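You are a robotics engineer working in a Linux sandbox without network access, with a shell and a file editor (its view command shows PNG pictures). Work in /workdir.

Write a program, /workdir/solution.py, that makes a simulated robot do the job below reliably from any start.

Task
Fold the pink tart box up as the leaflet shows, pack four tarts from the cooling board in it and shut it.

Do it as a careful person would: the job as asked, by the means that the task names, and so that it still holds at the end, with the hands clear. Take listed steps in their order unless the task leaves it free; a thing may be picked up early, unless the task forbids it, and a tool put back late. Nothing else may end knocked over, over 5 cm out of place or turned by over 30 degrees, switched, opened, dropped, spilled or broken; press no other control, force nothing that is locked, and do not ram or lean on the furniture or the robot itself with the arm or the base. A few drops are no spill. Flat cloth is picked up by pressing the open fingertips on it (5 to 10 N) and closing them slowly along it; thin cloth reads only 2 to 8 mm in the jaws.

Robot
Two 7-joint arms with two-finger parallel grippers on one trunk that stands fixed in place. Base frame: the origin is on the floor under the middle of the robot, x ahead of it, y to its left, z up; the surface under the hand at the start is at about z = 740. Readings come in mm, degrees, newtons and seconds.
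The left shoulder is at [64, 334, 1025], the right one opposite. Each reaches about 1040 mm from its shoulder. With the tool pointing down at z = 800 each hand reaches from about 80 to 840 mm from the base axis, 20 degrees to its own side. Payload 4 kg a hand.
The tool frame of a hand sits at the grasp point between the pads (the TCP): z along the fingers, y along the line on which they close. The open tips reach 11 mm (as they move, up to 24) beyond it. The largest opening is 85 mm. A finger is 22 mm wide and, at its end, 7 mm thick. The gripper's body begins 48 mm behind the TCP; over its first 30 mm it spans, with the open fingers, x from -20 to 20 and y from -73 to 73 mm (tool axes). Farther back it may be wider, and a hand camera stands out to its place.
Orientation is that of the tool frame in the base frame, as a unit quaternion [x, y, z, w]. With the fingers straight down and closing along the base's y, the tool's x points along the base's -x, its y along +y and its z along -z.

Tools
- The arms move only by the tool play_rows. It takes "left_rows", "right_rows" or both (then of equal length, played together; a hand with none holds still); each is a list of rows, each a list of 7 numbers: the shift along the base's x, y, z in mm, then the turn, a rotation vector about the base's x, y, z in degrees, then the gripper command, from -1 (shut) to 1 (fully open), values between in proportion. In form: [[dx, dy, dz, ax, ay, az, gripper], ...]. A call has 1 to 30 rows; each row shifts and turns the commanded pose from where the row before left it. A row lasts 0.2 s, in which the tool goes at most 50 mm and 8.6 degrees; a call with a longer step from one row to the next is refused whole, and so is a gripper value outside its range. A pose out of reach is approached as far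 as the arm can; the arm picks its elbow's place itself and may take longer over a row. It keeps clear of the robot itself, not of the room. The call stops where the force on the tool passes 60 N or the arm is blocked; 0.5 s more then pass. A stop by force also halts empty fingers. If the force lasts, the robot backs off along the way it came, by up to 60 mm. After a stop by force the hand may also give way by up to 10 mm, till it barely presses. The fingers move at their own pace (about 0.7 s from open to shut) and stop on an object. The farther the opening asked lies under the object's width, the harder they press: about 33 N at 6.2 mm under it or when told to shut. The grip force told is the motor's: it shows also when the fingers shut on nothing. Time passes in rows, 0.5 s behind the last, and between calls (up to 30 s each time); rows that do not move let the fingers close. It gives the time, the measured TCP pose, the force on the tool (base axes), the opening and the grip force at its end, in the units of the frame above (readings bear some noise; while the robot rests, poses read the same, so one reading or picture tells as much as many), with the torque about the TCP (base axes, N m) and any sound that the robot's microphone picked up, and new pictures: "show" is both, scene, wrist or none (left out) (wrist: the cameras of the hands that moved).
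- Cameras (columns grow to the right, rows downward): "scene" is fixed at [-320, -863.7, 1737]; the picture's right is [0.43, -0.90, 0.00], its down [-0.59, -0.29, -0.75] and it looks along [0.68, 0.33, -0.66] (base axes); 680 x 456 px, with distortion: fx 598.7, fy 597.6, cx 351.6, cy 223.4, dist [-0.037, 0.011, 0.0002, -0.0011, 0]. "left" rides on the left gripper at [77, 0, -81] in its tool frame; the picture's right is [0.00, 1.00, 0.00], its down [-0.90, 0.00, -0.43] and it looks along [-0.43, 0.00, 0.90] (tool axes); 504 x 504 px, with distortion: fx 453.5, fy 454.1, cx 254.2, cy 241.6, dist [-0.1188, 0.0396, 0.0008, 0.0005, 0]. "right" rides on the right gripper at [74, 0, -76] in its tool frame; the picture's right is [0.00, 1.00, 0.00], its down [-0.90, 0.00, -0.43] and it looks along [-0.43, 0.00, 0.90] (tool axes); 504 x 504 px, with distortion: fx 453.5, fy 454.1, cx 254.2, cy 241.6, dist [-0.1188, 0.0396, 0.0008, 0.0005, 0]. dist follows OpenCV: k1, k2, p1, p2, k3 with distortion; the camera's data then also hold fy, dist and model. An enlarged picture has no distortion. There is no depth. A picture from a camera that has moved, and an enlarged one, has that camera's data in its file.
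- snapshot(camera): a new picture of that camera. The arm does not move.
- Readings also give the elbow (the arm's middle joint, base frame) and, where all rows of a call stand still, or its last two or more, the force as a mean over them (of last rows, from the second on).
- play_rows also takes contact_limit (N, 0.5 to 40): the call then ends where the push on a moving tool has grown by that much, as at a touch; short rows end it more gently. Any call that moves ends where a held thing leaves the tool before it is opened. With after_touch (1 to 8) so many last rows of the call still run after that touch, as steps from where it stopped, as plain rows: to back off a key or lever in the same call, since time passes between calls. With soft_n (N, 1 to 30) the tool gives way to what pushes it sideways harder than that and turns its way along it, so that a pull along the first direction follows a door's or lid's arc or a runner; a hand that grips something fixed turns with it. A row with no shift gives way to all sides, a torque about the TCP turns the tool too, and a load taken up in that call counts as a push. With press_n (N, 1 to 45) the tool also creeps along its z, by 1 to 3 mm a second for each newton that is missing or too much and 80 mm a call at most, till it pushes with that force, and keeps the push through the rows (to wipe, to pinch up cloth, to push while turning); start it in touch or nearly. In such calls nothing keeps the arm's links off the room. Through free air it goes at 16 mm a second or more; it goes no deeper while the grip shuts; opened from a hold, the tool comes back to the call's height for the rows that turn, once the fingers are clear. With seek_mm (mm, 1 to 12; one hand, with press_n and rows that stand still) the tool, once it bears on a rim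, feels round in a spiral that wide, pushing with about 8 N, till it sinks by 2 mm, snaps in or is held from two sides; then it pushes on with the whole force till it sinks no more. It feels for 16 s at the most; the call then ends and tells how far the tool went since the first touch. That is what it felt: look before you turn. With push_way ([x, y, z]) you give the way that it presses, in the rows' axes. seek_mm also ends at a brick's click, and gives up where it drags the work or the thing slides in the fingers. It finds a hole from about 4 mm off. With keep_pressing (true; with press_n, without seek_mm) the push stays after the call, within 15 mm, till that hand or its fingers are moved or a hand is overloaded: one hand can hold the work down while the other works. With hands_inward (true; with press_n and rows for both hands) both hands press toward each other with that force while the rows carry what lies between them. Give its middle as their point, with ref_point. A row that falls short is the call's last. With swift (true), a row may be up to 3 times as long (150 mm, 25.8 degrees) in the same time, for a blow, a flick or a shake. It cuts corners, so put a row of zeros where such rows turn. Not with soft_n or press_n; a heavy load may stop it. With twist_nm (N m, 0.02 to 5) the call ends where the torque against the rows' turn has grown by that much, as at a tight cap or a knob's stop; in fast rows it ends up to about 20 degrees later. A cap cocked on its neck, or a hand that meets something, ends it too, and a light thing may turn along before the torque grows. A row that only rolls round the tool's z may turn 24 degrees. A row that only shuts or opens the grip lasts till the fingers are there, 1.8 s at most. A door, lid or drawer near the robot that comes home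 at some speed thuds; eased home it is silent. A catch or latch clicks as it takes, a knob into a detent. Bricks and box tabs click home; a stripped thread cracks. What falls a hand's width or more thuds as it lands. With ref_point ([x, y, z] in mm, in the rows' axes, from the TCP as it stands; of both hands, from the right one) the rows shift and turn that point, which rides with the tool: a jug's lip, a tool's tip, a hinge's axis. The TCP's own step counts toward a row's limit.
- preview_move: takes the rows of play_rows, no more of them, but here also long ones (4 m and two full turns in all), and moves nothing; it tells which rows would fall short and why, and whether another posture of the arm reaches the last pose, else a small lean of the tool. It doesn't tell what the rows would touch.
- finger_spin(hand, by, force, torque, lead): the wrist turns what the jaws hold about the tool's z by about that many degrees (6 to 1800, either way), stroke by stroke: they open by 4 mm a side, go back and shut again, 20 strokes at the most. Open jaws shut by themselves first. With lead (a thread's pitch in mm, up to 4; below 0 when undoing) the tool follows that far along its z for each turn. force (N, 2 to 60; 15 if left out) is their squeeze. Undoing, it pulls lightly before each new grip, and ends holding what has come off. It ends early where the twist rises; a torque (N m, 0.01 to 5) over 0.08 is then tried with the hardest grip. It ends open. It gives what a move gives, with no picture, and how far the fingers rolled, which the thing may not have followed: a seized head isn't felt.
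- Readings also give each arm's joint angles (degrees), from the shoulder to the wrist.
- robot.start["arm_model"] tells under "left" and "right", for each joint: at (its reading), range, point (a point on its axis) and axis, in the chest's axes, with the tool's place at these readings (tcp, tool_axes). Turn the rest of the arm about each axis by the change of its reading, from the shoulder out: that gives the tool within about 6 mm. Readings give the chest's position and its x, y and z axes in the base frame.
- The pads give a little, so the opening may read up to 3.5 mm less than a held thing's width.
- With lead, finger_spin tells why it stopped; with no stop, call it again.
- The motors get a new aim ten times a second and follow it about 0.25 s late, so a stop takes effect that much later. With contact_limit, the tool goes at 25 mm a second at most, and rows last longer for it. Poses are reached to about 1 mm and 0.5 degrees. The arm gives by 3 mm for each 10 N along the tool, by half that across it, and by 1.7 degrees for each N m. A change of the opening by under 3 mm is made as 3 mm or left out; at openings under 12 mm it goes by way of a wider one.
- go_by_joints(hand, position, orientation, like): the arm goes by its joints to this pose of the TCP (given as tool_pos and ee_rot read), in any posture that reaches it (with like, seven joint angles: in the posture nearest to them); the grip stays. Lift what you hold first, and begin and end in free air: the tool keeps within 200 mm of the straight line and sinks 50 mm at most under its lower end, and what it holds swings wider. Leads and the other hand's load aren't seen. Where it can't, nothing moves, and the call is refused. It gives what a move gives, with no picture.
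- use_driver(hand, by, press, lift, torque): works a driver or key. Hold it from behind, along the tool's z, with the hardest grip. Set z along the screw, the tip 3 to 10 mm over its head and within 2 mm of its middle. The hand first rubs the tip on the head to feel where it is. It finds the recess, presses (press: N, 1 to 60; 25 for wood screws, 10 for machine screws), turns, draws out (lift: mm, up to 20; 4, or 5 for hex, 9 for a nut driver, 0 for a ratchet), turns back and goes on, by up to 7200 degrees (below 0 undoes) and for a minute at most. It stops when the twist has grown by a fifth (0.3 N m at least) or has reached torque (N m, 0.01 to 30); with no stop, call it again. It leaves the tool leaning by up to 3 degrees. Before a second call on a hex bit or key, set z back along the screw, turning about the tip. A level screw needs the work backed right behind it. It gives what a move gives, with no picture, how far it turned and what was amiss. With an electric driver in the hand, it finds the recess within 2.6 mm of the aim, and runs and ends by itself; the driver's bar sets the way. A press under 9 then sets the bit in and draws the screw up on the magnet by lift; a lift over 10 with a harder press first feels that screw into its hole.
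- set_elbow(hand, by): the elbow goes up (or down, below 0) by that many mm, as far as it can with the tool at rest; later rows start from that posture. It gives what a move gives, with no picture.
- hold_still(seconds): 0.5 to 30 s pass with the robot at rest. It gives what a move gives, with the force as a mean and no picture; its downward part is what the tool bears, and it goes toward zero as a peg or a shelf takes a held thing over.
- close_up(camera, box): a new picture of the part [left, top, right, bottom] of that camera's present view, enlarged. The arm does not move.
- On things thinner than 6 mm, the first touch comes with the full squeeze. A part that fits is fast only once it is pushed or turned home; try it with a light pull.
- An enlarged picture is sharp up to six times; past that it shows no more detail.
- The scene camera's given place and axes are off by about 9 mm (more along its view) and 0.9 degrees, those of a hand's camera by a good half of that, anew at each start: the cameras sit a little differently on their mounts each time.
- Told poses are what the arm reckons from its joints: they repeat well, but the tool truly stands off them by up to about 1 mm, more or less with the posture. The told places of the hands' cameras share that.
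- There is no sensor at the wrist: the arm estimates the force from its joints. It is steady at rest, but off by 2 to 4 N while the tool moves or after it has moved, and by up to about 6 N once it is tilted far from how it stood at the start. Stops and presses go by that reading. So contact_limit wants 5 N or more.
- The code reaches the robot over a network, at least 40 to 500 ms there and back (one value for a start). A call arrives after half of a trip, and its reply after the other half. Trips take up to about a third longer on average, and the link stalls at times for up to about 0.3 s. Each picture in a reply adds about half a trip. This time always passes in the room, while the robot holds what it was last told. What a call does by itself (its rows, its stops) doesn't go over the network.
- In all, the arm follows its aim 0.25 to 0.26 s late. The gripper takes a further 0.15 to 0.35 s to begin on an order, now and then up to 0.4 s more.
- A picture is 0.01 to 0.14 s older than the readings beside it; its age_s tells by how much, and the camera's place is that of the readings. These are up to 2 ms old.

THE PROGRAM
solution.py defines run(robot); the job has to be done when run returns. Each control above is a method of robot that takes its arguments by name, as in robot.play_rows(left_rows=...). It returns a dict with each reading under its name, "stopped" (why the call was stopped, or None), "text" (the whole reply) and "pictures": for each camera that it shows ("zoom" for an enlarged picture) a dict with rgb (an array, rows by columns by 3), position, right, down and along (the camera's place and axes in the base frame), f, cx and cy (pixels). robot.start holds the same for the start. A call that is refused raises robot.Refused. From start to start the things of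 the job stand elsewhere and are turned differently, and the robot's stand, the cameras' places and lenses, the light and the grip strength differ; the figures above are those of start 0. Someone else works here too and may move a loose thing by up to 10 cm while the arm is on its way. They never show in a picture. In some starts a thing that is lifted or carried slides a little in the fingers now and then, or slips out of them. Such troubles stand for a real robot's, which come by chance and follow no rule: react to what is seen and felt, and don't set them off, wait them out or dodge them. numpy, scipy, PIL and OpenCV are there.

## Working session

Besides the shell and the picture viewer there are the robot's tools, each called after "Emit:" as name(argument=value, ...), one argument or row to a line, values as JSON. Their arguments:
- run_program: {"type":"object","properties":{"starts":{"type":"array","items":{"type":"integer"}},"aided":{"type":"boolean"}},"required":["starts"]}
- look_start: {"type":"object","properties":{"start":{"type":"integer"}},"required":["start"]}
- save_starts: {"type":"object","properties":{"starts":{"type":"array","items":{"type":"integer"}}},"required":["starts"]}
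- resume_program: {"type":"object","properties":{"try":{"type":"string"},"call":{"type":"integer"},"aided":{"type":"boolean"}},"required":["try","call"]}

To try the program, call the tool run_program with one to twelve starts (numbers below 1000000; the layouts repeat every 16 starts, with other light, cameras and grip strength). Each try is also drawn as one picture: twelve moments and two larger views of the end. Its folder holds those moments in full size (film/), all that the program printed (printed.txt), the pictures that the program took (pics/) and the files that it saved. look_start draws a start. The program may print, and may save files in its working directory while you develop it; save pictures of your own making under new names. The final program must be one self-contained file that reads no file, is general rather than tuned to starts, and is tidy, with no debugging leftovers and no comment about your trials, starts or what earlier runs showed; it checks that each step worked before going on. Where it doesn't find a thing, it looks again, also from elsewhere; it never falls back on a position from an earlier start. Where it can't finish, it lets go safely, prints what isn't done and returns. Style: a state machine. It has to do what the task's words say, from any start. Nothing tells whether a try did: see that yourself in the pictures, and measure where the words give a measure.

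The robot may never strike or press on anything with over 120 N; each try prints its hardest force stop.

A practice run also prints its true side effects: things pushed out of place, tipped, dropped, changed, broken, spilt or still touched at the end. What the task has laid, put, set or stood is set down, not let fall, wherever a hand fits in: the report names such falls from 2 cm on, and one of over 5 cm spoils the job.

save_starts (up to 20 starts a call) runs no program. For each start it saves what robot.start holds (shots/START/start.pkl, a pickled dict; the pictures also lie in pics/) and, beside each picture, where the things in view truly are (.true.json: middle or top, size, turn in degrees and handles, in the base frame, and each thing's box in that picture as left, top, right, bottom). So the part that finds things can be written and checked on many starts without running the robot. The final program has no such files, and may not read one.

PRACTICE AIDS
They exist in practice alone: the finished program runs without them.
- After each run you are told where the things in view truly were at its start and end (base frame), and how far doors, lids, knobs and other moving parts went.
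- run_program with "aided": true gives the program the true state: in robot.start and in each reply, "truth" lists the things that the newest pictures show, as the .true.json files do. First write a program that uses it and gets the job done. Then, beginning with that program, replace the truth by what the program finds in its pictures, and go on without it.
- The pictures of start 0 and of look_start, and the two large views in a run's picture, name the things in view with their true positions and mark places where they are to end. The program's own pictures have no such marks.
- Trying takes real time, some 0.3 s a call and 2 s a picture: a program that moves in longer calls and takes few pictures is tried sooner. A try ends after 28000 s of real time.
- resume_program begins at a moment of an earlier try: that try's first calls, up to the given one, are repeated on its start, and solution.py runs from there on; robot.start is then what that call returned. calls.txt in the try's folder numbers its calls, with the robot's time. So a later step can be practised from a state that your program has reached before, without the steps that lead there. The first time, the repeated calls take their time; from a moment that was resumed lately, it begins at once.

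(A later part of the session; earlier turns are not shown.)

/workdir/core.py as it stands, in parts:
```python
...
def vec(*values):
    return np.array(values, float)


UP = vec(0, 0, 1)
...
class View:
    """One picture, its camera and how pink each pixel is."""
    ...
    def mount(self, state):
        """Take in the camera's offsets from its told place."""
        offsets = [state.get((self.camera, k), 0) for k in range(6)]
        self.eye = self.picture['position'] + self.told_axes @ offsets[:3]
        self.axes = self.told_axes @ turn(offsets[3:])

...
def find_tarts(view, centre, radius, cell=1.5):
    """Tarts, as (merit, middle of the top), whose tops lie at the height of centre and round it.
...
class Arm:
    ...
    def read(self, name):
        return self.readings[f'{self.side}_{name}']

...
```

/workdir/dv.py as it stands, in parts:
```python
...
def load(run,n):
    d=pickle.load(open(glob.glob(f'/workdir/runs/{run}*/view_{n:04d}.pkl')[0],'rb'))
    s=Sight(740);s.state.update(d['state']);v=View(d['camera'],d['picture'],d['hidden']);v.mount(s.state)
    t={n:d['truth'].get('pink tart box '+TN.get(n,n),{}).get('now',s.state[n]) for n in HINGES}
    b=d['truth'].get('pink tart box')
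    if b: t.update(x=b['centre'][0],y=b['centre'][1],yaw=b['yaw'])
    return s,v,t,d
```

Emit:
run_program(
  starts=[32,35,37,38,43,44],
  aided=true,
)

```text
start 32: the program ran to its end; ended at 175 s after 97 calls; force stops 0; side effects: none; picture: runs/079_start32/film.png
truly, at the start (base frame, mm): pink tart box middle [563.0, -427.0, 741.0], turned 131.0 degrees; tart middle [901.0, -257.0, 759.0], turned 77.0 degrees; pink tart box inside top [562.0, -428.0, 743.0], turned 131.0 degrees; tart middle [795.0, -129.0, 759.0], turned 151.0 degrees; tart middle [848.0, -193.0, 759.0], turned 114.0 degrees; tart middle [955.0, -320.0, 759.0], turned 40.0 degrees; pink tart box back wall middle [485.0, -494.0, 741.0], turned to -0.0 degrees (shut 90.0, open 0.0); pink tart box left back ear middle [550.0, -568.0, 741.0], turned to 0.0 degrees (shut 90.0, open 0.0); pink tart box right back ear middle [421.0, -420.0, 741.0], turned to 0.0 degrees (shut 90.0, open 0.0); pink tart box lid middle [411.0, -559.0, 741.0], turned to 0.0 degrees (shut 90.0, open 0.0); pink tart box left side middle [627.0, -501.0, 741.0], turned to 0.0 degrees (shut 90.0, open 0.0); pink tart box right side middle [499.0, -353.0, 741.0], turned to 0.0 degrees (shut 90.0, open 0.0); pink tart box left lid wing middle [467.0, -627.0, 741.0], turned to 0.0 degrees (shut 90.0, open 0.0); pink tart box right lid wing middle [351.0, -494.0, 741.0], turned to 0.0 degrees (shut 90.0, open 0.0); pink tart box front wall middle [641.0, -359.0, 741.0], turned to -0.0 degrees (shut 90.0, open 0.0); pink tart box lid flap middle [341.0, -620.0, 741.0], turned to 0.0 degrees (shut 90.0, open 0.0)
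truly, at the end (base frame, mm): pink tart box middle [563.0, -427.0, 741.0], turned 131.0 degrees; tart middle [906.0, -255.0, 759.0], turned 78.0 degrees; pink tart box inside top [562.0, -428.0, 743.0], turned 131.0 degrees; tart middle [796.0, -128.0, 759.0], turned 151.0 degrees; tart middle [850.0, -192.0, 759.0], turned 112.0 degrees; tart middle [960.0, -320.0, 759.0], turned 39.0 degrees; cooling board middle [874.0, -224.0, 745.0], turned 40.0 degrees; pink tart box inner wall middle [678.0, -327.0, 741.0], turned to 0.0 degrees (shut 90.0, open 0.0); pink tart box left front ear middle [707.0, -432.0, 741.0], turned to -0.0 degrees (shut 90.0, open 0.0); pink tart box wall top middle [660.0, -343.0, 741.0], turned to 0.0 degrees (shut 90.0, open 0.0); pink tart box front wall middle [641.0, -359.0, 741.0], turned to -0.0 degrees (shut 90.0, open 0.0); pink tart box right front ear middle [578.0, -284.0, 741.0], turned to -0.0 degrees (shut 90.0, open 0.0); pink tart box left side middle [627.0, -501.0, 741.0], turned to 0.0 degrees (shut 90.0, open 0.0); spindle cap middle [771.0, 64.0, 748.0], turned -45.0 degrees; pink tart box right side middle [499.0, -353.0, 741.0], turned to 0.0 degrees (shut 90.0, open 0.0); pink tart box left back ear middle [550.0, -568.0, 741.0], turned to 0.0 degrees (shut 90.0, open 0.0)
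truly, parts that move: pink tart box back wall turns from 90 (shut) to 0 (open) degrees: -0 at the start, -0 to -0 on the way, -0 at the end; pink tart box left back ear turns from 90 (shut) to 0 (open) degrees: 0 at the start, 0 to 0 on the way, 0 at the end; pink tart box right back ear turns from 90 (shut) to 0 (open) degrees: 0 at the start, 0 to 0 on the way, 0 at the end; pink tart box lid turns from 90 (shut) to 0 (open) degrees: 0 at the start, 0 to 0 on the way, 0 at the end; pink tart box left side turns from 90 (shut) to 0 (open) degrees: 0 at the start, 0 to 0 on the way, 0 at the end; pink tart box right side turns from 90 (shut) to 0 (open) degrees: 0 at the start, 0 to 0 on the way, 0 at the end; pink tart box left lid wing turns from 90 (shut) to 0 (open) degrees: 0 at the start, 0 to 0 on the way, 0 at the end; pink tart box right lid wing turns from 90 (shut) to 0 (open) degrees: 0 at the start, 0 to 0 on the way, 0 at the end

start 35: the program crashed; ended at 0 s after 0 calls; force stops 0; side effects: none; picture: runs/079_start35/film.png
truly, at the start (base frame, mm): pink tart box middle [595.0, -510.0, 741.0], turned 122.0 degrees; tart middle [779.0, -236.0, 759.0], turned -121.0 degrees; pink tart box inside top [594.0, -511.0, 743.0], turned 122.0 degrees; tart middle [748.0, -159.0, 759.0], turned -158.0 degrees; tart middle [843.0, -389.0, 759.0], turned -47.0 degrees; tart middle [811.0, -312.0, 759.0], turned -84.0 degrees; pink tart box lid middle [424.0, -617.0, 741.0], turned to 0.0 degrees (shut 90.0, open 0.0); pink tart box back wall middle [507.0, -565.0, 741.0], turned to -0.0 degrees (shut 90.0, open 0.0); crate end middle [287.0, -731.0, 810.0], turned -135.0 degrees; pink tart box right lid wing middle [375.0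, -543.0, 741.0], turned to 0.0 degrees (shut 90.0, open 0.0); pink tart box left lid wing middle [468.0, -693.0, 741.0], turned to 0.0 degrees (shut 90.0, open 0.0); pink tart box lid flap middle [345.0, -666.0, 741.0], turned to 0.0 degrees (shut 90.0, open 0.0); pink tart box right back ear middle [456.0, -481.0, 741.0], turned to 0.0 degrees (shut 90.0, open 0.0); pink tart box left back ear middle [560.0, -648.0, 741.0], turned to 0.0 degrees (shut 90.0, open 0.0); crate end middle [260.0, -758.0, 810.0], turned -135.0 degrees; pink tart box right side middle [543.0, -427.0, 741.0], turned to 0.0 degrees (shut 90.0, open 0.0)
truly, at the end (base frame, mm): pink tart box middle [595.0, -510.0, 741.0], turned 122.0 degrees; tart middle [779.0, -236.0, 759.0], turned -121.0 degrees; pink tart box inside top [594.0, -511.0, 743.0], turned 122.0 degrees; tart middle [748.0, -159.0, 759.0], turned -158.0 degrees; tart middle [843.0, -389.0, 759.0], turned -47.0 degrees; tart middle [811.0, -312.0, 759.0], turned -84.0 degrees; pink tart box lid middle [424.0, -617.0, 741.0], turned to 0.0 degrees (shut 90.0, open 0.0); pink tart box back wall middle [507.0, -565.0, 741.0], turned to -0.0 degrees (shut 90.0, open 0.0); crate end middle [287.0, -731.0, 810.0], turned -135.0 degrees; pink tart box right lid wing middle [375.0, -543.0, 741.0], turned to 0.0 degrees (shut 90.0, open 0.0); pink tart box left lid wing middle [468.0, -693.0, 741.0], turned to 0.0 degrees (shut 90.0, open 0.0); pink tart box lid flap middle [345.0, -666.0, 741.0], turned to 0.0 degrees (shut 90.0, open 0.0); pink tart box right back ear middle [456.0, -481.0, 741.0], turned to 0.0 degrees (shut 90.0, open 0.0); pink tart box left back ear middle [560.0, -648.0, 741.0], turned to 0.0 degrees (shut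 90.0, open 0.0); crate end middle [260.0, -758.0, 810.0], turned -135.0 degrees; pink tart box right side middle [543.0, -427.0, 741.0], turned to 0.0 degrees (shut 90.0, open 0.0)
truly, parts that move: pink tart box lid turns from 90 (shut) to 0 (open) degrees: 0 at the start, 0 to 0 on the way, 0 at the end; pink tart box back wall turns from 90 (shut) to 0 (open) degrees: -0 at the start, -0 to -0 on the way, -0 at the end; pink tart box right lid wing turns from 90 (shut) to 0 (open) degrees: 0 at the start, 0 to 0 on the way, 0 at the end; pink tart box left lid wing turns from 90 (shut) to 0 (open) degrees: 0 at the start, 0 to 0 on the way, 0 at the end; pink tart box lid flap turns from 90 (shut) to 0 (open) degrees: 0 at the start, 0 to 0 on the way, 0 at the end; pink tart box right back ear turns from 90 (shut) to 0 (open) degrees: 0 at the start, 0 to 0 on the way, 0 at the end; pink tart box left back ear turns from 90 (shut) to 0 (open) degrees: 0 at the start, 0 to 0 on the way, 0 at the end; pink tart box right side turns from 90 (shut) to 0 (open) degrees: 0 at the start, 0 to 0 on the way, 0 at the end
Traceback (most recent call last):
  File "solution.py", line 2, in <module>
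    from devrun import *
  File "/workdir/devrun.py", line 3, in <module>
    import dv
  File "/workdir/dv.py", line 5, in <module>
    np.set_printoptions(precision=2,suppress=True,linewidth=180)
    ^^
NameError: name 'np' is not defined

start 37: the program ran to its end; ended at 169 s after 97 calls; force stops 0; side effects: tart broken; picture: runs/079_start37/film.png
truly, at the start (base frame, mm): pink tart box middle [600.0, -334.0, 741.0], turned 124.0 degrees; tart middle [875.0, -315.0, 759.0], turned 29.0 degrees; pink tart box inside top [599.0, -335.0, 743.0], turned 124.0 degrees; tart middle [834.0, -242.0, 759.0], turned 66.0 degrees; tart middle [794.0, -170.0, 759.0], turned 103.0 degrees; tart middle [753.0, -98.0, 759.0], turned 140.0 degrees; pink tart box left lid wing middle [480.0, -522.0, 741.0], turned to 0.0 degrees (shut 90.0, open 0.0); pink tart box left back ear middle [570.0, -473.0, 741.0], turned to 0.0 degrees (shut 90.0, open 0.0); pink tart box lid middle [433.0, -447.0, 741.0], turned to 0.0 degrees (shut 90.0, open 0.0); tart box leaflet middle [741.0, -587.0, 873.0], turned -142.0 degrees; pink tart box back wall middle [514.0, -392.0, 741.0], turned to -0.0 degrees (shut 90.0, open 0.0); pink tart box lid flap middle [356.0, -499.0, 741.0], turned to 0.0 degrees (shut 90.0, open 0.0); crate end middle [322.0, -696.0, 810.0], turned -135.0 degrees; pink tart box left side middle [655.0, -416.0, 741.0], turned to 0.0 degrees (shut 90.0, open 0.0); pink tart box right lid wing middle [381.0, -375.0, 741.0], turned to 0.0 degrees (shut 90.0, open 0.0); crate end middle [296.0, -723.0, 810.0], turned -135.0 degrees
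truly, at the end (base frame, mm): pink tart box middle [600.0, -334.0, 741.0], turned 124.0 degrees; tart middle [882.0, -315.0, 759.0], turned 31.0 degrees; tart middle [838.0, -243.0, 759.0], turned 65.0 degrees; tart middle [795.0, -170.0, 759.0], turned 104.0 degrees; tart middle [754.0, -98.0, 759.0], turned 141.0 degrees; cooling board middle [814.0, -206.0, 745.0], turned 29.0 degrees; pink tart box right front ear middle [632.0, -194.0, 741.0], turned to -0.0 degrees (shut 90.0, open 0.0); pink tart box inner wall middle [726.0, -249.0, 741.0], turned to 0.0 degrees (shut 90.0, open 0.0); pink tart box wall top middle [706.0, -263.0, 741.0], turned to 0.0 degrees (shut 90.0, open 0.0); pink tart box front wall middle [686.0, -277.0, 741.0], turned to -0.0 degrees (shut 90.0, open 0.0); spindle cap middle [771.0, 134.0, 748.0], turned -45.0 degrees; pink tart box right side middle [545.0, -253.0, 741.0], turned to 0.0 degrees (shut 90.0, open 0.0); pink tart box left front ear middle [742.0, -357.0, 741.0], turned to -0.0 degrees (shut 90.0, open 0.0); juice strainer middle [711.0, 187.0, 753.0], turned -45.0 degrees; pink tart box left side middle [655.0, -416.0, 741.0], turned to 0.0 degrees (shut 90.0, open 0.0); pink tart box right back ear middle [460.0, -311.0, 741.0], turned to 0.0 degrees (shut 90.0, open 0.0)
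truly, parts that move: pink tart box left lid wing turns from 90 (shut) to 0 (open) degrees: 0 at the start, 0 to 0 on the way, 0 at the end; pink tart box left back ear turns from 90 (shut) to 0 (open) degrees: 0 at the start, 0 to 0 on the way, 0 at the end; pink tart box lid turns from 90 (shut) to 0 (open) degrees: 0 at the start, 0 to 0 on the way, 0 at the end; pink tart box back wall turns from 90 (shut) to 0 (open) degrees: -0 at the start, -0 to -0 on the way, -0 at the end; pink tart box lid flap turns from 90 (shut) to 0 (open) degrees: 0 at the start, 0 to 0 on the way, 0 at the end; pink tart box left side turns from 90 (shut) to 0 (open) degrees: 0 at the start, 0 to 0 on the way, 0 at the end; pink tart box right lid wing turns from 90 (shut) to 0 (open) degrees: 0 at the start, 0 to 0 on the way, 0 at the end; pink tart box inner wall turns from 90 (shut) to 0 (open) degrees: 0 at the start, 0 to 0 on the way, 0 at the end

start 38: the program ran to its end; ended at 183 s after 97 calls; force stops 0; side effects: none; picture: runs/079_start38/film.png
truly, at the start (base frame, mm): pink tart box middle [612.0, -343.0, 741.0], turned 134.0 degrees; tart middle [917.0, -282.0, 759.0], turned -81.0 degrees; pink tart box inside top [610.0, -344.0, 743.0], turned 134.0 degrees; tart middle [882.0, -207.0, 759.0], turned -118.0 degrees; tart middle [953.0, -357.0, 759.0], turned -44.0 degrees; tart middle [846.0, -132.0, 759.0], turned -155.0 degrees; pink tart box lid middle [467.0, -483.0, 741.0], turned to 0.0 degrees (shut 90.0, open 0.0); pink tart box left lid wing middle [526.0, -548.0, 741.0], turned to 0.0 degrees (shut 90.0, open 0.0); pink tart box lid flap middle [399.0, -547.0, 741.0], turned to 0.0 degrees (shut 90.0, open 0.0);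 pink tart box back wall middle [537.0, -414.0, 741.0], turned to -0.0 degrees (shut 90.0, open 0.0); pink tart box left back ear middle [606.0, -484.0, 741.0], turned to 0.0 degrees (shut 90.0, open 0.0); pink tart box right lid wing middle [403.0, -421.0, 741.0], turned to 0.0 degrees (shut 90.0, open 0.0); crate end middle [393.0, -696.0, 810.0], turned -135.0 degrees; pink tart box right back ear middle [470.0, -344.0, 741.0], turned to 0.0 degrees (shut 90.0, open 0.0); crate end middle [366.0, -723.0, 810.0], turned -135.0 degrees; pink tart box left side middle [680.0, -413.0, 741.0], turned to 0.0 degrees (shut 90.0, open 0.0)
truly, at the end (base frame, mm): pink tart box middle [612.0, -343.0, 741.0], turned 134.0 degrees; tart middle [923.0, -281.0, 759.0], turned -80.0 degrees; pink tart box inside top [610.0, -344.0, 743.0], turned 134.0 degrees; tart middle [885.0, -205.0, 759.0], turned -117.0 degrees; tart middle [956.0, -357.0, 759.0], turned -44.0 degrees; tart middle [849.0, -132.0, 759.0], turned -154.0 degrees; cooling board middle [900.0, -244.0, 745.0], turned -155.0 degrees; pink tart box inner wall middle [721.0, -237.0, 741.0], turned to 0.0 degrees (shut 90.0, open 0.0); pink tart box wall top middle [704.0, -254.0, 741.0], turned to 0.0 degrees (shut 90.0, open 0.0); pink tart box front wall middle [686.0, -271.0, 741.0], turned to -0.0 degrees (shut 90.0, open 0.0); pink tart box right front ear middle [619.0, -199.0, 741.0], turned to -0.0 degrees (shut 90.0, open 0.0); spindle cap middle [841.0, 134.0, 748.0], turned -45.0 degrees; pink tart box right side middle [543.0, -272.0, 741.0], turned to 0.0 degrees (shut 90.0, open 0.0); pink tart box left side middle [680.0, -413.0, 741.0], turned to 0.0 degrees (shut 90.0, open 0.0); juice strainer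 middle [781.0, 187.0, 753.0], turned -45.0 degrees; pink tart box back wall middle [537.0, -414.0, 741.0], turned to -0.0 degrees (shut 90.0, open 0.0)
truly, parts that move: pink tart box lid turns from 90 (shut) to 0 (open) degrees: 0 at the start, 0 to 0 on the way, 0 at the end; pink tart box left lid wing turns from 90 (shut) to 0 (open) degrees: 0 at the start, 0 to 0 on the way, 0 at the end; pink tart box lid flap turns from 90 (shut) to 0 (open) degrees: 0 at the start, 0 to 0 on the way, 0 at the end; pink tart box back wall turns from 90 (shut) to 0 (open) degrees: -0 at the start, -0 to -0 on the way, -0 at the end; pink tart box left back ear turns from 90 (shut) to 0 (open) degrees: 0 at the start, 0 to 0 on the way, 0 at the end; pink tart box right lid wing turns from 90 (shut) to 0 (open) degrees: 0 at the start, 0 to 0 on the way, 0 at the end; pink tart box right back ear turns from 90 (shut) to 0 (open) degrees: 0 at the start, 0 to 0 on the way, 0 at the end; pink tart box left side turns from 90 (shut) to 0 (open) degrees: 0 at the start, 0 to 0 on the way, 0 at the end

start 43: the program ran to its end; ended at 211 s after 97 calls; force stops 0; side effects: none; picture: runs/079_start43/film.png
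truly, at the start (base frame, mm): pink tart box middle [570.0, -336.0, 741.0], turned 132.0 degrees; tart middle [784.0, -108.0, 759.0], turned -164.0 degrees; pink tart box inside top [569.0, -338.0, 743.0], turned 132.0 degrees; tart middle [806.0, -188.0, 759.0], turned -127.0 degrees; tart middle [828.0, -268.0, 759.0], turned -90.0 degrees; tart middle [851.0, -348.0, 759.0], turned -53.0 degrees; pink tart box back wall middle [493.0, -405.0, 741.0], turned to -0.0 degrees (shut 90.0, open 0.0); pink tart box lid middle [420.0, -470.0, 741.0], turned to 0.0 degrees (shut 90.0, open 0.0); pink tart box right back ear middle [429.0, -332.0, 741.0], turned to 0.0 degrees (shut 90.0, open 0.0); pink tart box right lid wing middle [359.0, -406.0, 741.0], turned to 0.0 degrees (shut 90.0, open 0.0); pink tart box left back ear middle [559.0, -478.0, 741.0], turned to 0.0 degrees (shut 90.0, open 0.0); pink tart box left lid wing middle [477.0, -538.0, 741.0], turned to 0.0 degrees (shut 90.0, open 0.0); pink tart box lid flap middle [350.0, -533.0, 741.0], turned to 0.0 degrees (shut 90.0, open 0.0); pink tart box right side middle [505.0, -263.0, 741.0], turned to 0.0 degrees (shut 90.0, open 0.0); pink tart box left side middle [636.0, -410.0, 741.0], turned to 0.0 degrees (shut 90.0, open 0.0); pink tart box front wall middle [648.0, -268.0, 741.0], turned to -0.0 degrees (shut 90.0, open 0.0)
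truly, at the end (base frame, mm): pink tart box middle [570.0, -336.0, 741.0], turned 132.0 degrees; tart middle [786.0, -108.0, 759.0], turned -164.0 degrees; pink tart box inside top [569.0, -338.0, 743.0], turned 132.0 degrees; tart middle [808.0, -186.0, 759.0], turned -128.0 degrees; tart middle [831.0, -268.0, 759.0], turned -91.0 degrees; tart middle [853.0, -347.0, 759.0], turned -54.0 degrees; pink tart box left front ear middle [714.0, -339.0, 741.0], turned to -0.0 degrees (shut 90.0, open 0.0); cooling board middle [818.0, -228.0, 745.0], turned -164.0 degrees; pink tart box inner wall middle [684.0, -235.0, 741.0], turned to 0.0 degrees (shut 90.0, open 0.0); pink tart box wall top middle [666.0, -251.0, 741.0], turned to 0.0 degrees (shut 90.0, open 0.0); pink tart box front wall middle [648.0, -268.0, 741.0], turned to -0.0 degrees (shut 90.0, open 0.0); pink tart box left side middle [636.0, -410.0, 741.0], turned to 0.0 degrees (shut 90.0, open 0.0); pink tart box right front ear middle [584.0, -193.0, 741.0], turned to -0.0 degrees (shut 90.0, open 0.0); pink tart box left back ear middle [559.0, -478.0, 741.0], turned to 0.0 degrees (shut 90.0, open 0.0); tart box leaflet middle [709.0, -680.0, 873.0], turned -137.0 degrees; pink tart box right side middle [505.0, -263.0, 741.0], turned to 0.0 degrees (shut 90.0, open 0.0)
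truly, parts that move: pink tart box back wall turns from 90 (shut) to 0 (open) degrees: -0 at the start, -0 to -0 on the way, -0 at the end; pink tart box lid turns from 90 (shut) to 0 (open) degrees: 0 at the start, 0 to 0 on the way, 0 at the end; pink tart box right back ear turns from 90 (shut) to 0 (open) degrees: 0 at the start, 0 to 0 on the way, 0 at the end; pink tart box right lid wing turns from 90 (shut) to 0 (open) degrees: 0 at the start, 0 to 0 on the way, 0 at the end; pink tart box left back ear turns from 90 (shut) to 0 (open) degrees: 0 at the start, 0 to 0 on the way, 0 at the end; pink tart box left lid wing turns from 90 (shut) to 0 (open) degrees: 0 at the start, 0 to 0 on the way, 0 at the end; pink tart box lid flap turns from 90 (shut) to 0 (open) degrees: 0 at the start, 0 to 0 on the way, 0 at the end; pink tart box right side turns from 90 (shut) to 0 (open) degrees: 0 at the start, 0 to 0 on the way, 0 at the end

start 44: the program ran to its end; ended at 225 s after 97 calls; force stops 0; side effects: none; picture: runs/079_start44/film.png
truly, at the start (base frame, mm): pink tart box middle [617.0, -430.0, 741.0], turned 94.0 degrees; tart middle [976.0, -312.0, 759.0], turned 48.0 degrees; pink tart box inside top [615.0, -430.0, 743.0], turned 94.0 degrees; tart middle [791.0, -145.0, 759.0], turned 159.0 degrees; tart middle [852.0, -201.0, 759.0], turned 122.0 degrees; tart middle [914.0, -257.0, 759.0], turned 85.0 degrees; pink tart box back wall middle [514.0, -437.0, 741.0], turned to -0.0 degrees (shut 90.0, open 0.0); pink tart box right back ear middle [508.0, -340.0, 741.0], turned to 0.0 degrees (shut 90.0, open 0.0); pink tart box lid middle [416.0, -444.0, 741.0], turned to 0.0 degrees (shut 90.0, open 0.0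); pink tart box right lid wing middle [407.0, -356.0, 741.0], turned to 0.0 degrees (shut 90.0, open 0.0); pink tart box right side middle [610.0, -332.0, 741.0], turned to 0.0 degrees (shut 90.0, open 0.0); pink tart box left back ear middle [522.0, -535.0, 741.0], turned to 0.0 degrees (shut 90.0, open 0.0); pink tart box left lid wing middle [420.0, -533.0, 741.0], turned to 0.0 degrees (shut 90.0, open 0.0); pink tart box lid flap middle [323.0, -451.0, 741.0], turned to 0.0 degrees (shut 90.0, open 0.0); pink tart box left side middle [624.0, -528.0, 741.0], turned to 0.0 degrees (shut 90.0, open 0.0); pink tart box front wall middle [720.0, -423.0, 741.0], turned to -0.0 degrees (shut 90.0, open 0.0)
truly, at the end (base frame, mm): pink tart box middle [617.0, -430.0, 741.0], turned 94.0 degrees; tart middle [984.0, -312.0, 759.0], turned 47.0 degrees; pink tart box inside top [615.0, -430.0, 743.0], turned 94.0 degrees; tart middle [792.0, -145.0, 759.0], turned 160.0 degrees; tart middle [855.0, -201.0, 759.0], turned 122.0 degrees; tart middle [918.0, -256.0, 759.0], turned 84.0 degrees; cooling board middle [883.0, -228.0, 745.0], turned 48.0 degrees; pink tart box right front ear middle [715.0, -325.0, 741.0], turned to -0.0 degrees (shut 90.0, open 0.0); pink tart box inner wall middle [769.0, -419.0, 741.0], turned to 0.0 degrees (shut 90.0, open 0.0); pink tart box wall top middle [745.0, -421.0, 741.0], turned to 0.0 degrees (shut 90.0, open 0.0); pink tart box front wall middle [720.0, -423.0, 741.0], turned to -0.0 degrees (shut 90.0, open 0.0); pink tart box right side middle [610.0, -332.0, 741.0], turned to 0.0 degrees (shut 90.0, open 0.0); pink tart box left side middle [624.0, -528.0, 741.0], turned to 0.0 degrees (shut 90.0, open 0.0); pink tart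 box right back ear middle [508.0, -340.0, 741.0], turned to 0.0 degrees (shut 90.0, open 0.0); pink tart box back wall middle [514.0, -437.0, 741.0], turned to -0.0 degrees (shut 90.0, open 0.0); tart box leaflet middle [812.0, -698.0, 873.0], turned -148.0 degrees
truly, parts that move: pink tart box back wall turns from 90 (shut) to 0 (open) degrees: -0 at the start, -0 to -0 on the way, -0 at the end; pink tart box right back ear turns from 90 (shut) to 0 (open) degrees: 0 at the start, 0 to 0 on the way, 0 at the end; pink tart box lid turns from 90 (shut) to 0 (open) degrees: 0 at the start, 0 to 0 on the way, 0 at the end; pink tart box right lid wing turns from 90 (shut) to 0 (open) degrees: 0 at the start, 0 to 0 on the way, 0 at the end; pink tart box right side turns from 90 (shut) to 0 (open) degrees: 0 at the start, 0 to 0 on the way, 0 at the end; pink tart box left back ear turns from 90 (shut) to 0 (open) degrees: 0 at the start, 0 to 0 on the way, 0 at the end; pink tart box left lid wing turns from 90 (shut) to 0 (open) degrees: 0 at the start, 0 to 0 on the way, 0 at the end; pink tart box lid flap turns from 90 (shut) to 0 (open) degrees: 0 at the start, 0 to 0 on the way, 0 at the end
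```

```bash
cd /workdir && cat dv.py; for f in runs/079_start*/res.txt; do echo $f; cat $f; done
```

```text
import glob,pickle,sys,json
src=''.join(open(f).read() for f in sorted(glob.glob('/workdir/src/[a-z]_*.py')))
open('/workdir/core.py','w').write(src)
from core import *
np.set_printoptions(precision=2,suppress=True,linewidth=180)
def overlay(sight,view,scale=2):
    view.mount(sight.state)
    im=cv2.resize(np.asarray(view.picture['rgb'])[...,::-1],None,fx=scale,fy=scale,interpolation=cv2.INTER_CUBIC).copy()
    im[cv2.resize(view.clear,None,fx=scale,fy=scale)<0.5]//=2
    c,px,n=sight.card.contours(Card.placements(sight.state),view,np.arange(len(sight.card.owner)))
    for p in px: cv2.circle(im,tuple(np.round(((p+0.5)*scale-0.5)*8).astype(int)),10,(0,255,0),-1,cv2.LINE_AA,3)
    return im
def tile(ims,n,f='/workdir/v/s.png'):
    h=max(i.shape[0] for i in ims);w=max(i.shape[1] for i in ims)
    out=np.zeros((h*((len(ims)+n-1)//n),w*n,3),np.uint8)
    for k,i in enumerate(ims): out[k//n*h:k//n*h+i.shape[0],k%n*w:k%n*w+i.shape[1]]=i
    cv2.imwrite(f,out)
TN={'flap':'lid flap','left wing':'left lid wing','right wing':'right lid wing'}
def load(run,n):
    d=pickle.load(open(glob.glob(f'/workdir/runs/{run}*/view_{n:04d}.pkl')[0],'rb'))
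    s=Sight(740);s.state.update(d['state']);v=View(d['camera'],d['picture'],d['hidden']);v.mount(s.state)
    t={n:d['truth'].get('pink tart box '+TN.get(n,n),{}).get('now',s.state[n]) for n in HINGES}
    b=d['truth'].get('pink tart box')
    if b: t.update(x=b['centre'][0],y=b['centre'][1],yaw=b['yaw'])
    return s,v,t,d
runs/079_start32/res.txt
45.5 w0 70.5 46.8/2.4 46.5/2.6 40.8/11.6 46.5/1.5 45.9/2.1 46.5/2.0 46.5/1.1 46.5/1.5 45.9/1.7 46.8/2.0
48 w0 69.9 48.3/1.0 48.9/1.4 48.3/1.5 48.3/0.9 48.9/1.7 48.3/1.4 49.2/1.6 48.3/1.8 48.3/0.8 48.3/1.3
49.3 w0 69.6 49.5/0.6 50.1/1.0 50.1/0.1! 50.1/0.5! 49.2/0.5 49.5/1.1 50.1/0.5 49.2/0.9! 49.5/0.5 49.5/0.3
r47.5 w0 70.5 48.3/1.3 47.7/2.2 48.0/1.4 48.0/1.5 48.0/1.5 48.0/1.4 48.0/1.3 48.0/1.7 48.0/1.8 48.0/2.0
runs/079_start37/res.txt
45.5 w0 70.0 47.2/3.4! 46.3/0.7! 45.2/2.0 45.2/1.9 46.1/0.8! 46.3/0.4! 44.8/1.9 46.1/1.2! 45.2/1.5 45.2/1.7
48 w0 70.4 48.4/1.6 48.9/1.0! 47.6/1.1 47.6/0.9 47.6/1.8 47.2/1.9 47.6/1.6 48.4/0.7! 48.4/0.4! 47.6/1.4
49.3 w0 69.6 48.4/1.4 49.6/0.5 48.4/1.9 49.6/0.8 48.4/1.6 48.4/1.8 49.6/0.7 49.6/0.9 49.1/1.0 49.1/1.2
r47.5 w0 69.6 48.0/0.7! 47.2/1.4 47.2/1.5 46.8/1.6 48.0/0.4! 46.8/1.7 47.2/1.1 46.8/2.3 47.2/1.0 47.2/1.3
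runs/079_start38/res.txt
45.5 w0 69.9 46.8/2.5 46.8/2.8 46.8/2.6 46.8/2.6 46.8/2.5 46.8/2.4 46.8/2.1 46.3/2.8 46.8/3.0 46.8/2.5
48 w0 70.5 48.9/1.4 48.9/1.7 48.9/1.3 48.9/1.0! 48.4/1.5 48.9/1.2 48.4/1.7 48.4/0.9 48.4/1.3 48.9/1.0!
49.3 w0 69.7 49.9/1.0 49.9/0.9 49.9/0.6! 49.9/0.9! 49.7/1.2 49.9/0.9 49.7/1.1 49.9/1.2 49.9/0.9 49.9/0.6
r47.5 w0 69.9 48.1/1.4 48.1/1.4 48.1/1.4 48.1/1.4 48.1/1.5 48.1/0.9 48.1/1.1 48.1/1.5 48.1/1.2 48.1/1.3
runs/079_start43/res.txt
45.5 w0 70.4 46.8/2.2 46.8/3.0 46.8/2.7 46.8/2.9 46.8/2.7 46.8/2.7 46.8/2.2 46.8/2.4 46.8/2.7 46.8/2.6
48 w0 70.4 48.4/1.4 48.8/6.9 48.4/2.0 49.2/1.7 48.8/1.1 48.8/0.8 42.8/8.5 48.8/1.6 48.8/1.4 48.4/0.7!
49.3 w0 70.0 49.6/1.1 59.2/0.0! 49.6/0.4 52.8/0.0! 50.0/0.5! 49.6/1.0 49.6/0.4! 50.0/0.7 49.6/0.7! 50.0/1.0
r47.5 w0 70.4 48.4/1.8 48.8/1.5 47.6/2.1 48.0/2.3 48.0/1.8 48.0/1.7 48.4/1.6 48.0/2.1 48.0/1.5 48.0/1.3
runs/079_start44/res.txt
45.5 w0 70.4 46.7/2.6 47.1/2.5 46.7/2.6 47.1/2.2 47.1/3.1 47.1/2.7 47.1/3.2 47.1/2.7 46.7/3.4 46.7/2.1
48 w0 69.9 48.3/1.8 48.8/1.3 48.3/1.6 49.2/1.4 48.8/1.7 54.5/1.3! 48.8/1.5 48.3/0.9! 48.3/0.5! 46.5/17.4
49.3 w0 69.7 49.9/1.0! 49.9/1.1 49.7/0.4 49.7/0.3 49.9/1.0 49.7/1.2 49.9/1.1 49.9/1.7 58.9/0.1! 49.9/0.9
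r47.5 w0 69.9 48.3/1.4 48.3/1.6 48.3/1.6 48.3/1.8 48.1/0.7 48.1/1.5 48.3/1.9 48.1/1.2 48.1/1.5 48.1/1.6
```

```bash
cd /workdir && python - <<'E'
s=open('dv.py').read()
s=s.replace("open('/workdir/core.py','w').write(src)","import os\nif not os.path.exists('/workdir/core.py') or open('/workdir/core.py').read()!=src:\n    open(f'/workdir/core.{os.getpid()}','w').write(src);os.replace(f'/workdir/core.{os.getpid()}','/workdir/core.py')")
open('dv.py','w').write(s)
E
sed -n '/^def find_tarts/,$p' src/b_sight.py
cat > t_held.py <<'E'
from dv import *
import re
for f in sorted(sum([glob.glob(f'runs/{g}_start*/log.txt') for g in sys.argv[1:]],[])):
    out=[]
    for l in open(f):
        m=re.match(r'(\d+) t\d+ see_held_tart',l)
        if m:
            d=pickle.load(open(f[:-7]+f'view_{int(m[1]):04d}.pkl','rb'))
            v=View(d['camera'],d['picture'],d['hidden']);v.mount(d['state'])
            t=min((vec(*t['centre']) for t in d['tarts']),key=lambda c:np.linalg.norm(c-v.eye))+UP*7.5
            r=[(np.linalg.norm(p-t),s) for s,p in find_tarts(v,t,12,1.0)]
            out.append('%.1f/%.2f'%min(r) if r else 'NONE@'+m[1])
    print(f.split('/')[1],' '.join(out))
E
python t_held.py 072
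```

```text
def find_tarts(view, centre, radius, cell=1.5):
    """Tarts, as (merit, middle of the top), whose tops lie at the height of centre and round it.
    A tart is a golden rim round red jam round a golden star."""
    span = np.arange(-radius - 30, radius + 30, cell)
    grid = level_grid(Frame(centre), span, span)
    pixels = view.project(grid)
    hues, clear = colours(view, pixels), view.sample(view.clear, pixels)
    red = np.clip((hues[..., 1] - hues[..., 2] - 0.14) / 0.1, 0, 1)
    gold = np.clip((hues[..., 2] - 0.07) / 0.06, 0, 1) * np.clip(hues[..., 1] / 0.05, 0, 1)
    offsets = np.arange(-int(32 / cell), int(32 / cell) + 1) * cell
    distance = np.hypot(*np.meshgrid(offsets, offsets))

    def ring(image, inner, outer):
        kernel = np.clip(np.minimum(distance - inner, outer - distance) / cell + 0.5, 0, 1)
        kernel /= kernel.sum()
        return (cv2.filter2D(image * clear, -1, kernel)
                / np.maximum(cv2.filter2D(clear, -1, kernel), 0.7)).clip(0)

    merit = (ring(red, 14, 21) * ring(gold, 22.5, 25.5) * ring(gold, -1, 6)) ** (1 / 3)
    tarts = []
    while merit.max() > 0.45:
        top = grid[np.unravel_index(merit.argmax(), merit.shape)]
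        apart = np.linalg.norm(grid - top, axis=-1)
        weights = np.maximum(merit - 0.9 * merit.max(), 0) * (apart < 10)
        tarts.append((merit.max(), (grid * weights[..., None]).sum((0, 1)) / weights.sum()))
        merit[apart < 40] = 0
    return tarts
072_start32 0.7/0.89 0.8/0.87 0.9/0.85 1.9/0.87 1.1/0.85 1.0/0.84 1.7/0.84 1.0/0.87 1.8/0.85 1.2/0.84 0.9/0.87 1.8/0.89 0.7/0.86
072_start33 1.2/0.89 1.0/0.89 1.9/0.86 1.2/0.90 0.5/0.87 1.5/0.86 0.7/0.80 2.0/0.78 1.9/0.76 0.7/0.87 1.2/0.87 0.8/0.86
072_start35 0.4/0.89 0.4/0.78 1.0/0.84 0.2/0.90 0.9/0.81 1.2/0.86 0.6/0.86 0.4/0.86 0.7/0.85 0.5/0.87 0.6/0.89 0.5/0.90
072_start36 2.7/0.84 1.3/0.75 0.9/0.86 2.7/0.85 1.6/0.73 2.9/0.83 2.1/0.85 2.7/0.85 2.8/0.85 2.3/0.80 2.3/0.84 1.4/0.84
072_start37 3.2/0.82 2.0/0.71 2.5/0.82 1.8/0.88 2.5/0.84 1.3/0.86 1.9/0.86 2.0/0.86 1.7/0.87 2.9/0.77 2.3/0.82 2.1/0.83
072_start38 1.8/0.85 2.1/0.85 1.7/0.84 1.7/0.83 0.9/0.81 1.0/0.81 1.6/0.86 1.5/0.81 1.8/0.83 1.3/0.84 1.0/0.85 1.1/0.85
072_start39 
072_start40 1.0/0.90 0.6/0.76 1.2/0.86 1.3/0.90 0.8/0.80 1.6/0.86 1.4/0.83 1.9/0.83 1.6/0.85 1.0/0.85 1.4/0.87 0.9/0.83
072_start41 2.2/0.90 1.2/0.86 1.0/0.89 1.8/0.89 2.3/0.88 1.8/0.86 1.6/0.88 2.0/0.87 2.3/0.88 1.5/0.89 2.1/0.88 1.6/0.88
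072_start43 0.4/0.85 1.3/0.83 0.8/0.86 0.7/0.86 0.5/0.85 0.2/0.85 0.2/0.88 1.0/0.86 1.1/0.87 0.6/0.86 0.3/0.85 0.5/0.85
072_start44 2.7/0.89 2.7/0.91 3.0/0.90 3.1/0.89 3.4/0.88 3.0/0.89 2.5/0.89 3.6/0.86 3.6/0.86 2.4/0.87 2.7/0.89 2.3/0.90
072_start46 2.0/0.94 1.5/0.83 1.1/0.92 1.4/0.90 1.6/0.89 2.1/0.89 1.5/0.91 1.7/0.88 1.5/0.87 1.9/0.82 1.7/0.87 2.2/0.86
```

```bash
cd /workdir && for s in 32 37 43; do grep -B4 -A5 "FAILURE.*fingers" runs/072_start$s/log.txt | cut -c1-150 | sed 's/j7=.*//' ; echo; done
cat >> t_held.py <<'E'
print('scaled')
for k in (0.9,0.83,0.7):
  out=[]
  for f in sorted(glob.glob(f'runs/072_start3[37]/log.txt')):
    for l in open(f):
        m=re.match(r'(\d+) t\d+ see_held_tart',l)
        if m:
            d=pickle.load(open(f[:-7]+f'view_{int(m[1]):04d}.pkl','rb'))
            v=View(d['camera'],d['picture'],d['hidden']);v.mount(d['state'])
            t=min((vec(*t['centre']) for t in d['tarts']),key=lambda c:np.linalg.norm(c-v.eye))+UP*7.5
            t=v.eye+(t-v.eye)*k
            r=[(np.linalg.norm(p-t),s) for s,p in find_tarts(v,t,12,1.0)]
            out.append('%.2f'%min(r)[1] if r else '-')
  print(k,' '.join(out))
E
python t_held.py none
```

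```text
404 t749 see_held_tart:1464<pick_tart:1703 snap right | box[-0.2, -1.0] 0.6 FW89 WT84 IW95 BW41 FL60 LS90 LBE93 LFE90 LW96 RS90 RBE90 RFE90 RW96
== c404 t749 place_tart err[-0.2, -1.0, 0.7] 0.6 LID-8/-2 edge 42,44 | FW89 WT84 IW95 BW41 FL60 LS90 LBE93 LFE90 LW96 RS90 RBE90 RFE90 RW96
405 t752 carry:1442<place_tart:1716 R16 tip[-129.4, -139.4, 44.5] F[1.0, -2.4, -0.4] w45.3g0.1 
406 t753 carry:1442<place_tart:1716 R2 tip[-115.4, -122.6, 44.9] F[1.1, 0.1, -0.5] w45.3g0.1 
FAILURE place_tart the tart is not in the fingers
407 t754 rise:807<withdraw:1813<recover:1832 L2 tip[180.9, -72.0, 191.5] F[-0.7, -1.0, -0.1] w85.2g0.0 
408 t756 withdraw:1812<recover:1832 R4 tip[-88.8, -96.5, 91.0] F[2.6, -0.5, -1.3] w45.3g0.0 
409 t758 rise:807<withdraw:1813<recover:1832 R3 tip[-89.3, -96.6, 181.8] F[2.5, 1.0, -0.5] w45.3g0.1 
410 t760 travel:763<park:1117<recover:1832 R9 tip[-20.0, 235.2, 247.8] F[1.0, -0.1, 0.3] w45.3g0.1 
411 t763 travel:763<park:1117<recover:1832 L3 tip[182.8, -70.5, 142.2] F[0.8, -2.6, 1.6] w85.2g0.0 

365 t674 sight_tart:1430<pick_tart:1696 snap right | box[0.2, 0.5] 0.1 FW89 WT81 IW98 BW41 LID-2 FL59 LS90 LBE93 LFE90 LW96 RS90 RBE89 RFE90 RW97
366 t676 touches:721<pick_tart:1698 R1 tip[-218.2, -218.6, 20.7] F[-0.9, 0.7, -0.2] w70.4g0.1 
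367 t678 pick_tart:1701 R3 tip[-219.1, -219.8, 16.2] F[-1.1, 0.4, -0.2] w47.2g0.8 
368 t680 carry:1442<pick_tart:1702 R4 tip[-219.2, -220.4, 40.2] F[-0.6, 0.2, -0.9] w45.6g0.1 
FAILURE pick_tart the tart is not in the fingers
369 t681 rise:807<withdraw:1813<recover:1832 L2 tip[181.8, -70.7, 191.6] F[2.8, 0.3, -0.6] w85.3g0.1 
370 t683 withdraw:1812<recover:1832 R4 tip[-209.0, -207.0, 98.3] F[-0.9, 0.1, -0.2] w45.6g0.0 
371 t684 rise:807<withdraw:1813<recover:1832 R3 tip[-208.1, -207.2, 177.9] F[-1.7, -0.0, -1.1] w45.6g0.1 
372 t687 travel:763<park:1117<recover:1832 R12 tip[-20.2, 235.2, 247.8] F[-0.1, -1.3, -1.6] w45.6g0.0 
373 t689 travel:763<park:1117<recover:1832 L3 tip[183.5, -69.6, 141.5] F[2.0, -0.3, -0.5] w85.3g0.1 

393 t862 sight_tart:1430<pick_tart:1696 snap right | box[-0.1, -0.6] 0.4 FW89 WT81 IW98 BW41 LID-2 FL60 LS90 LBE92 LFE90 LW97 RS90 RBE90 RFE90 RW96
394 t865 touches:721<pick_tart:1698 R1 tip[-308.0, -194.6, 21.2] F[2.3, -0.5, 2.1] w70.0g0.0 
395 t868 pick_tart:1701 R3 tip[-309.1, -196.0, 17.3] F[1.1, 0.1, 0.7] w46.8g1.5 
396 t870 carry:1442<pick_tart:1702 R4 tip[-308.9, -195.4, 40.4] F[1.6, 0.5, 0.1] w46.4g0.0 
FAILURE pick_tart the tart is not in the fingers
397 t871 rise:807<withdraw:1813<recover:1832 L2 tip[183.0, -70.2, 191.5] F[-2.1, 0.2, -0.3] w84.8g0.1 
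398 t874 withdraw:1812<recover:1832 R4 tip[-296.8, -182.9, 96.6] F[0.8, -0.5, 0.9] w45.6g0.1 
399 t876 rise:807<withdraw:1813<recover:1832 R3 tip[-296.3, -182.8, 177.9] F[1.2, 0.6, 1.4] w45.6g0.2 
400 t879 travel:763<park:1117<recover:1832 R13 tip[-19.9, 234.6, 247.8] F[0.4, -2.5, 1.2] w45.6g0.1 
401 t882 travel:763<park:1117<recover:1832 L3 tip[183.2, -69.5, 141.8] F[-3.0, -1.6, 0.1] w84.8g0.1 

scaled
0.9 0.63 0.64 0.61 0.63 0.62 0.60 0.57 0.55 0.54 0.66 0.66 0.64 0.62 0.51 0.60 0.65 0.61 0.68 0.62 0.62 0.63 0.60 0.64 0.64
0.83 0.47 0.47 - 0.46 0.45 - - - - 0.48 0.49 0.48 0.46 - - 0.47 - 0.52 0.45 0.46 0.47 0.46 0.47 0.48
0.7 - - - - - - - - - - - - - - - - - - - - - - - -
```

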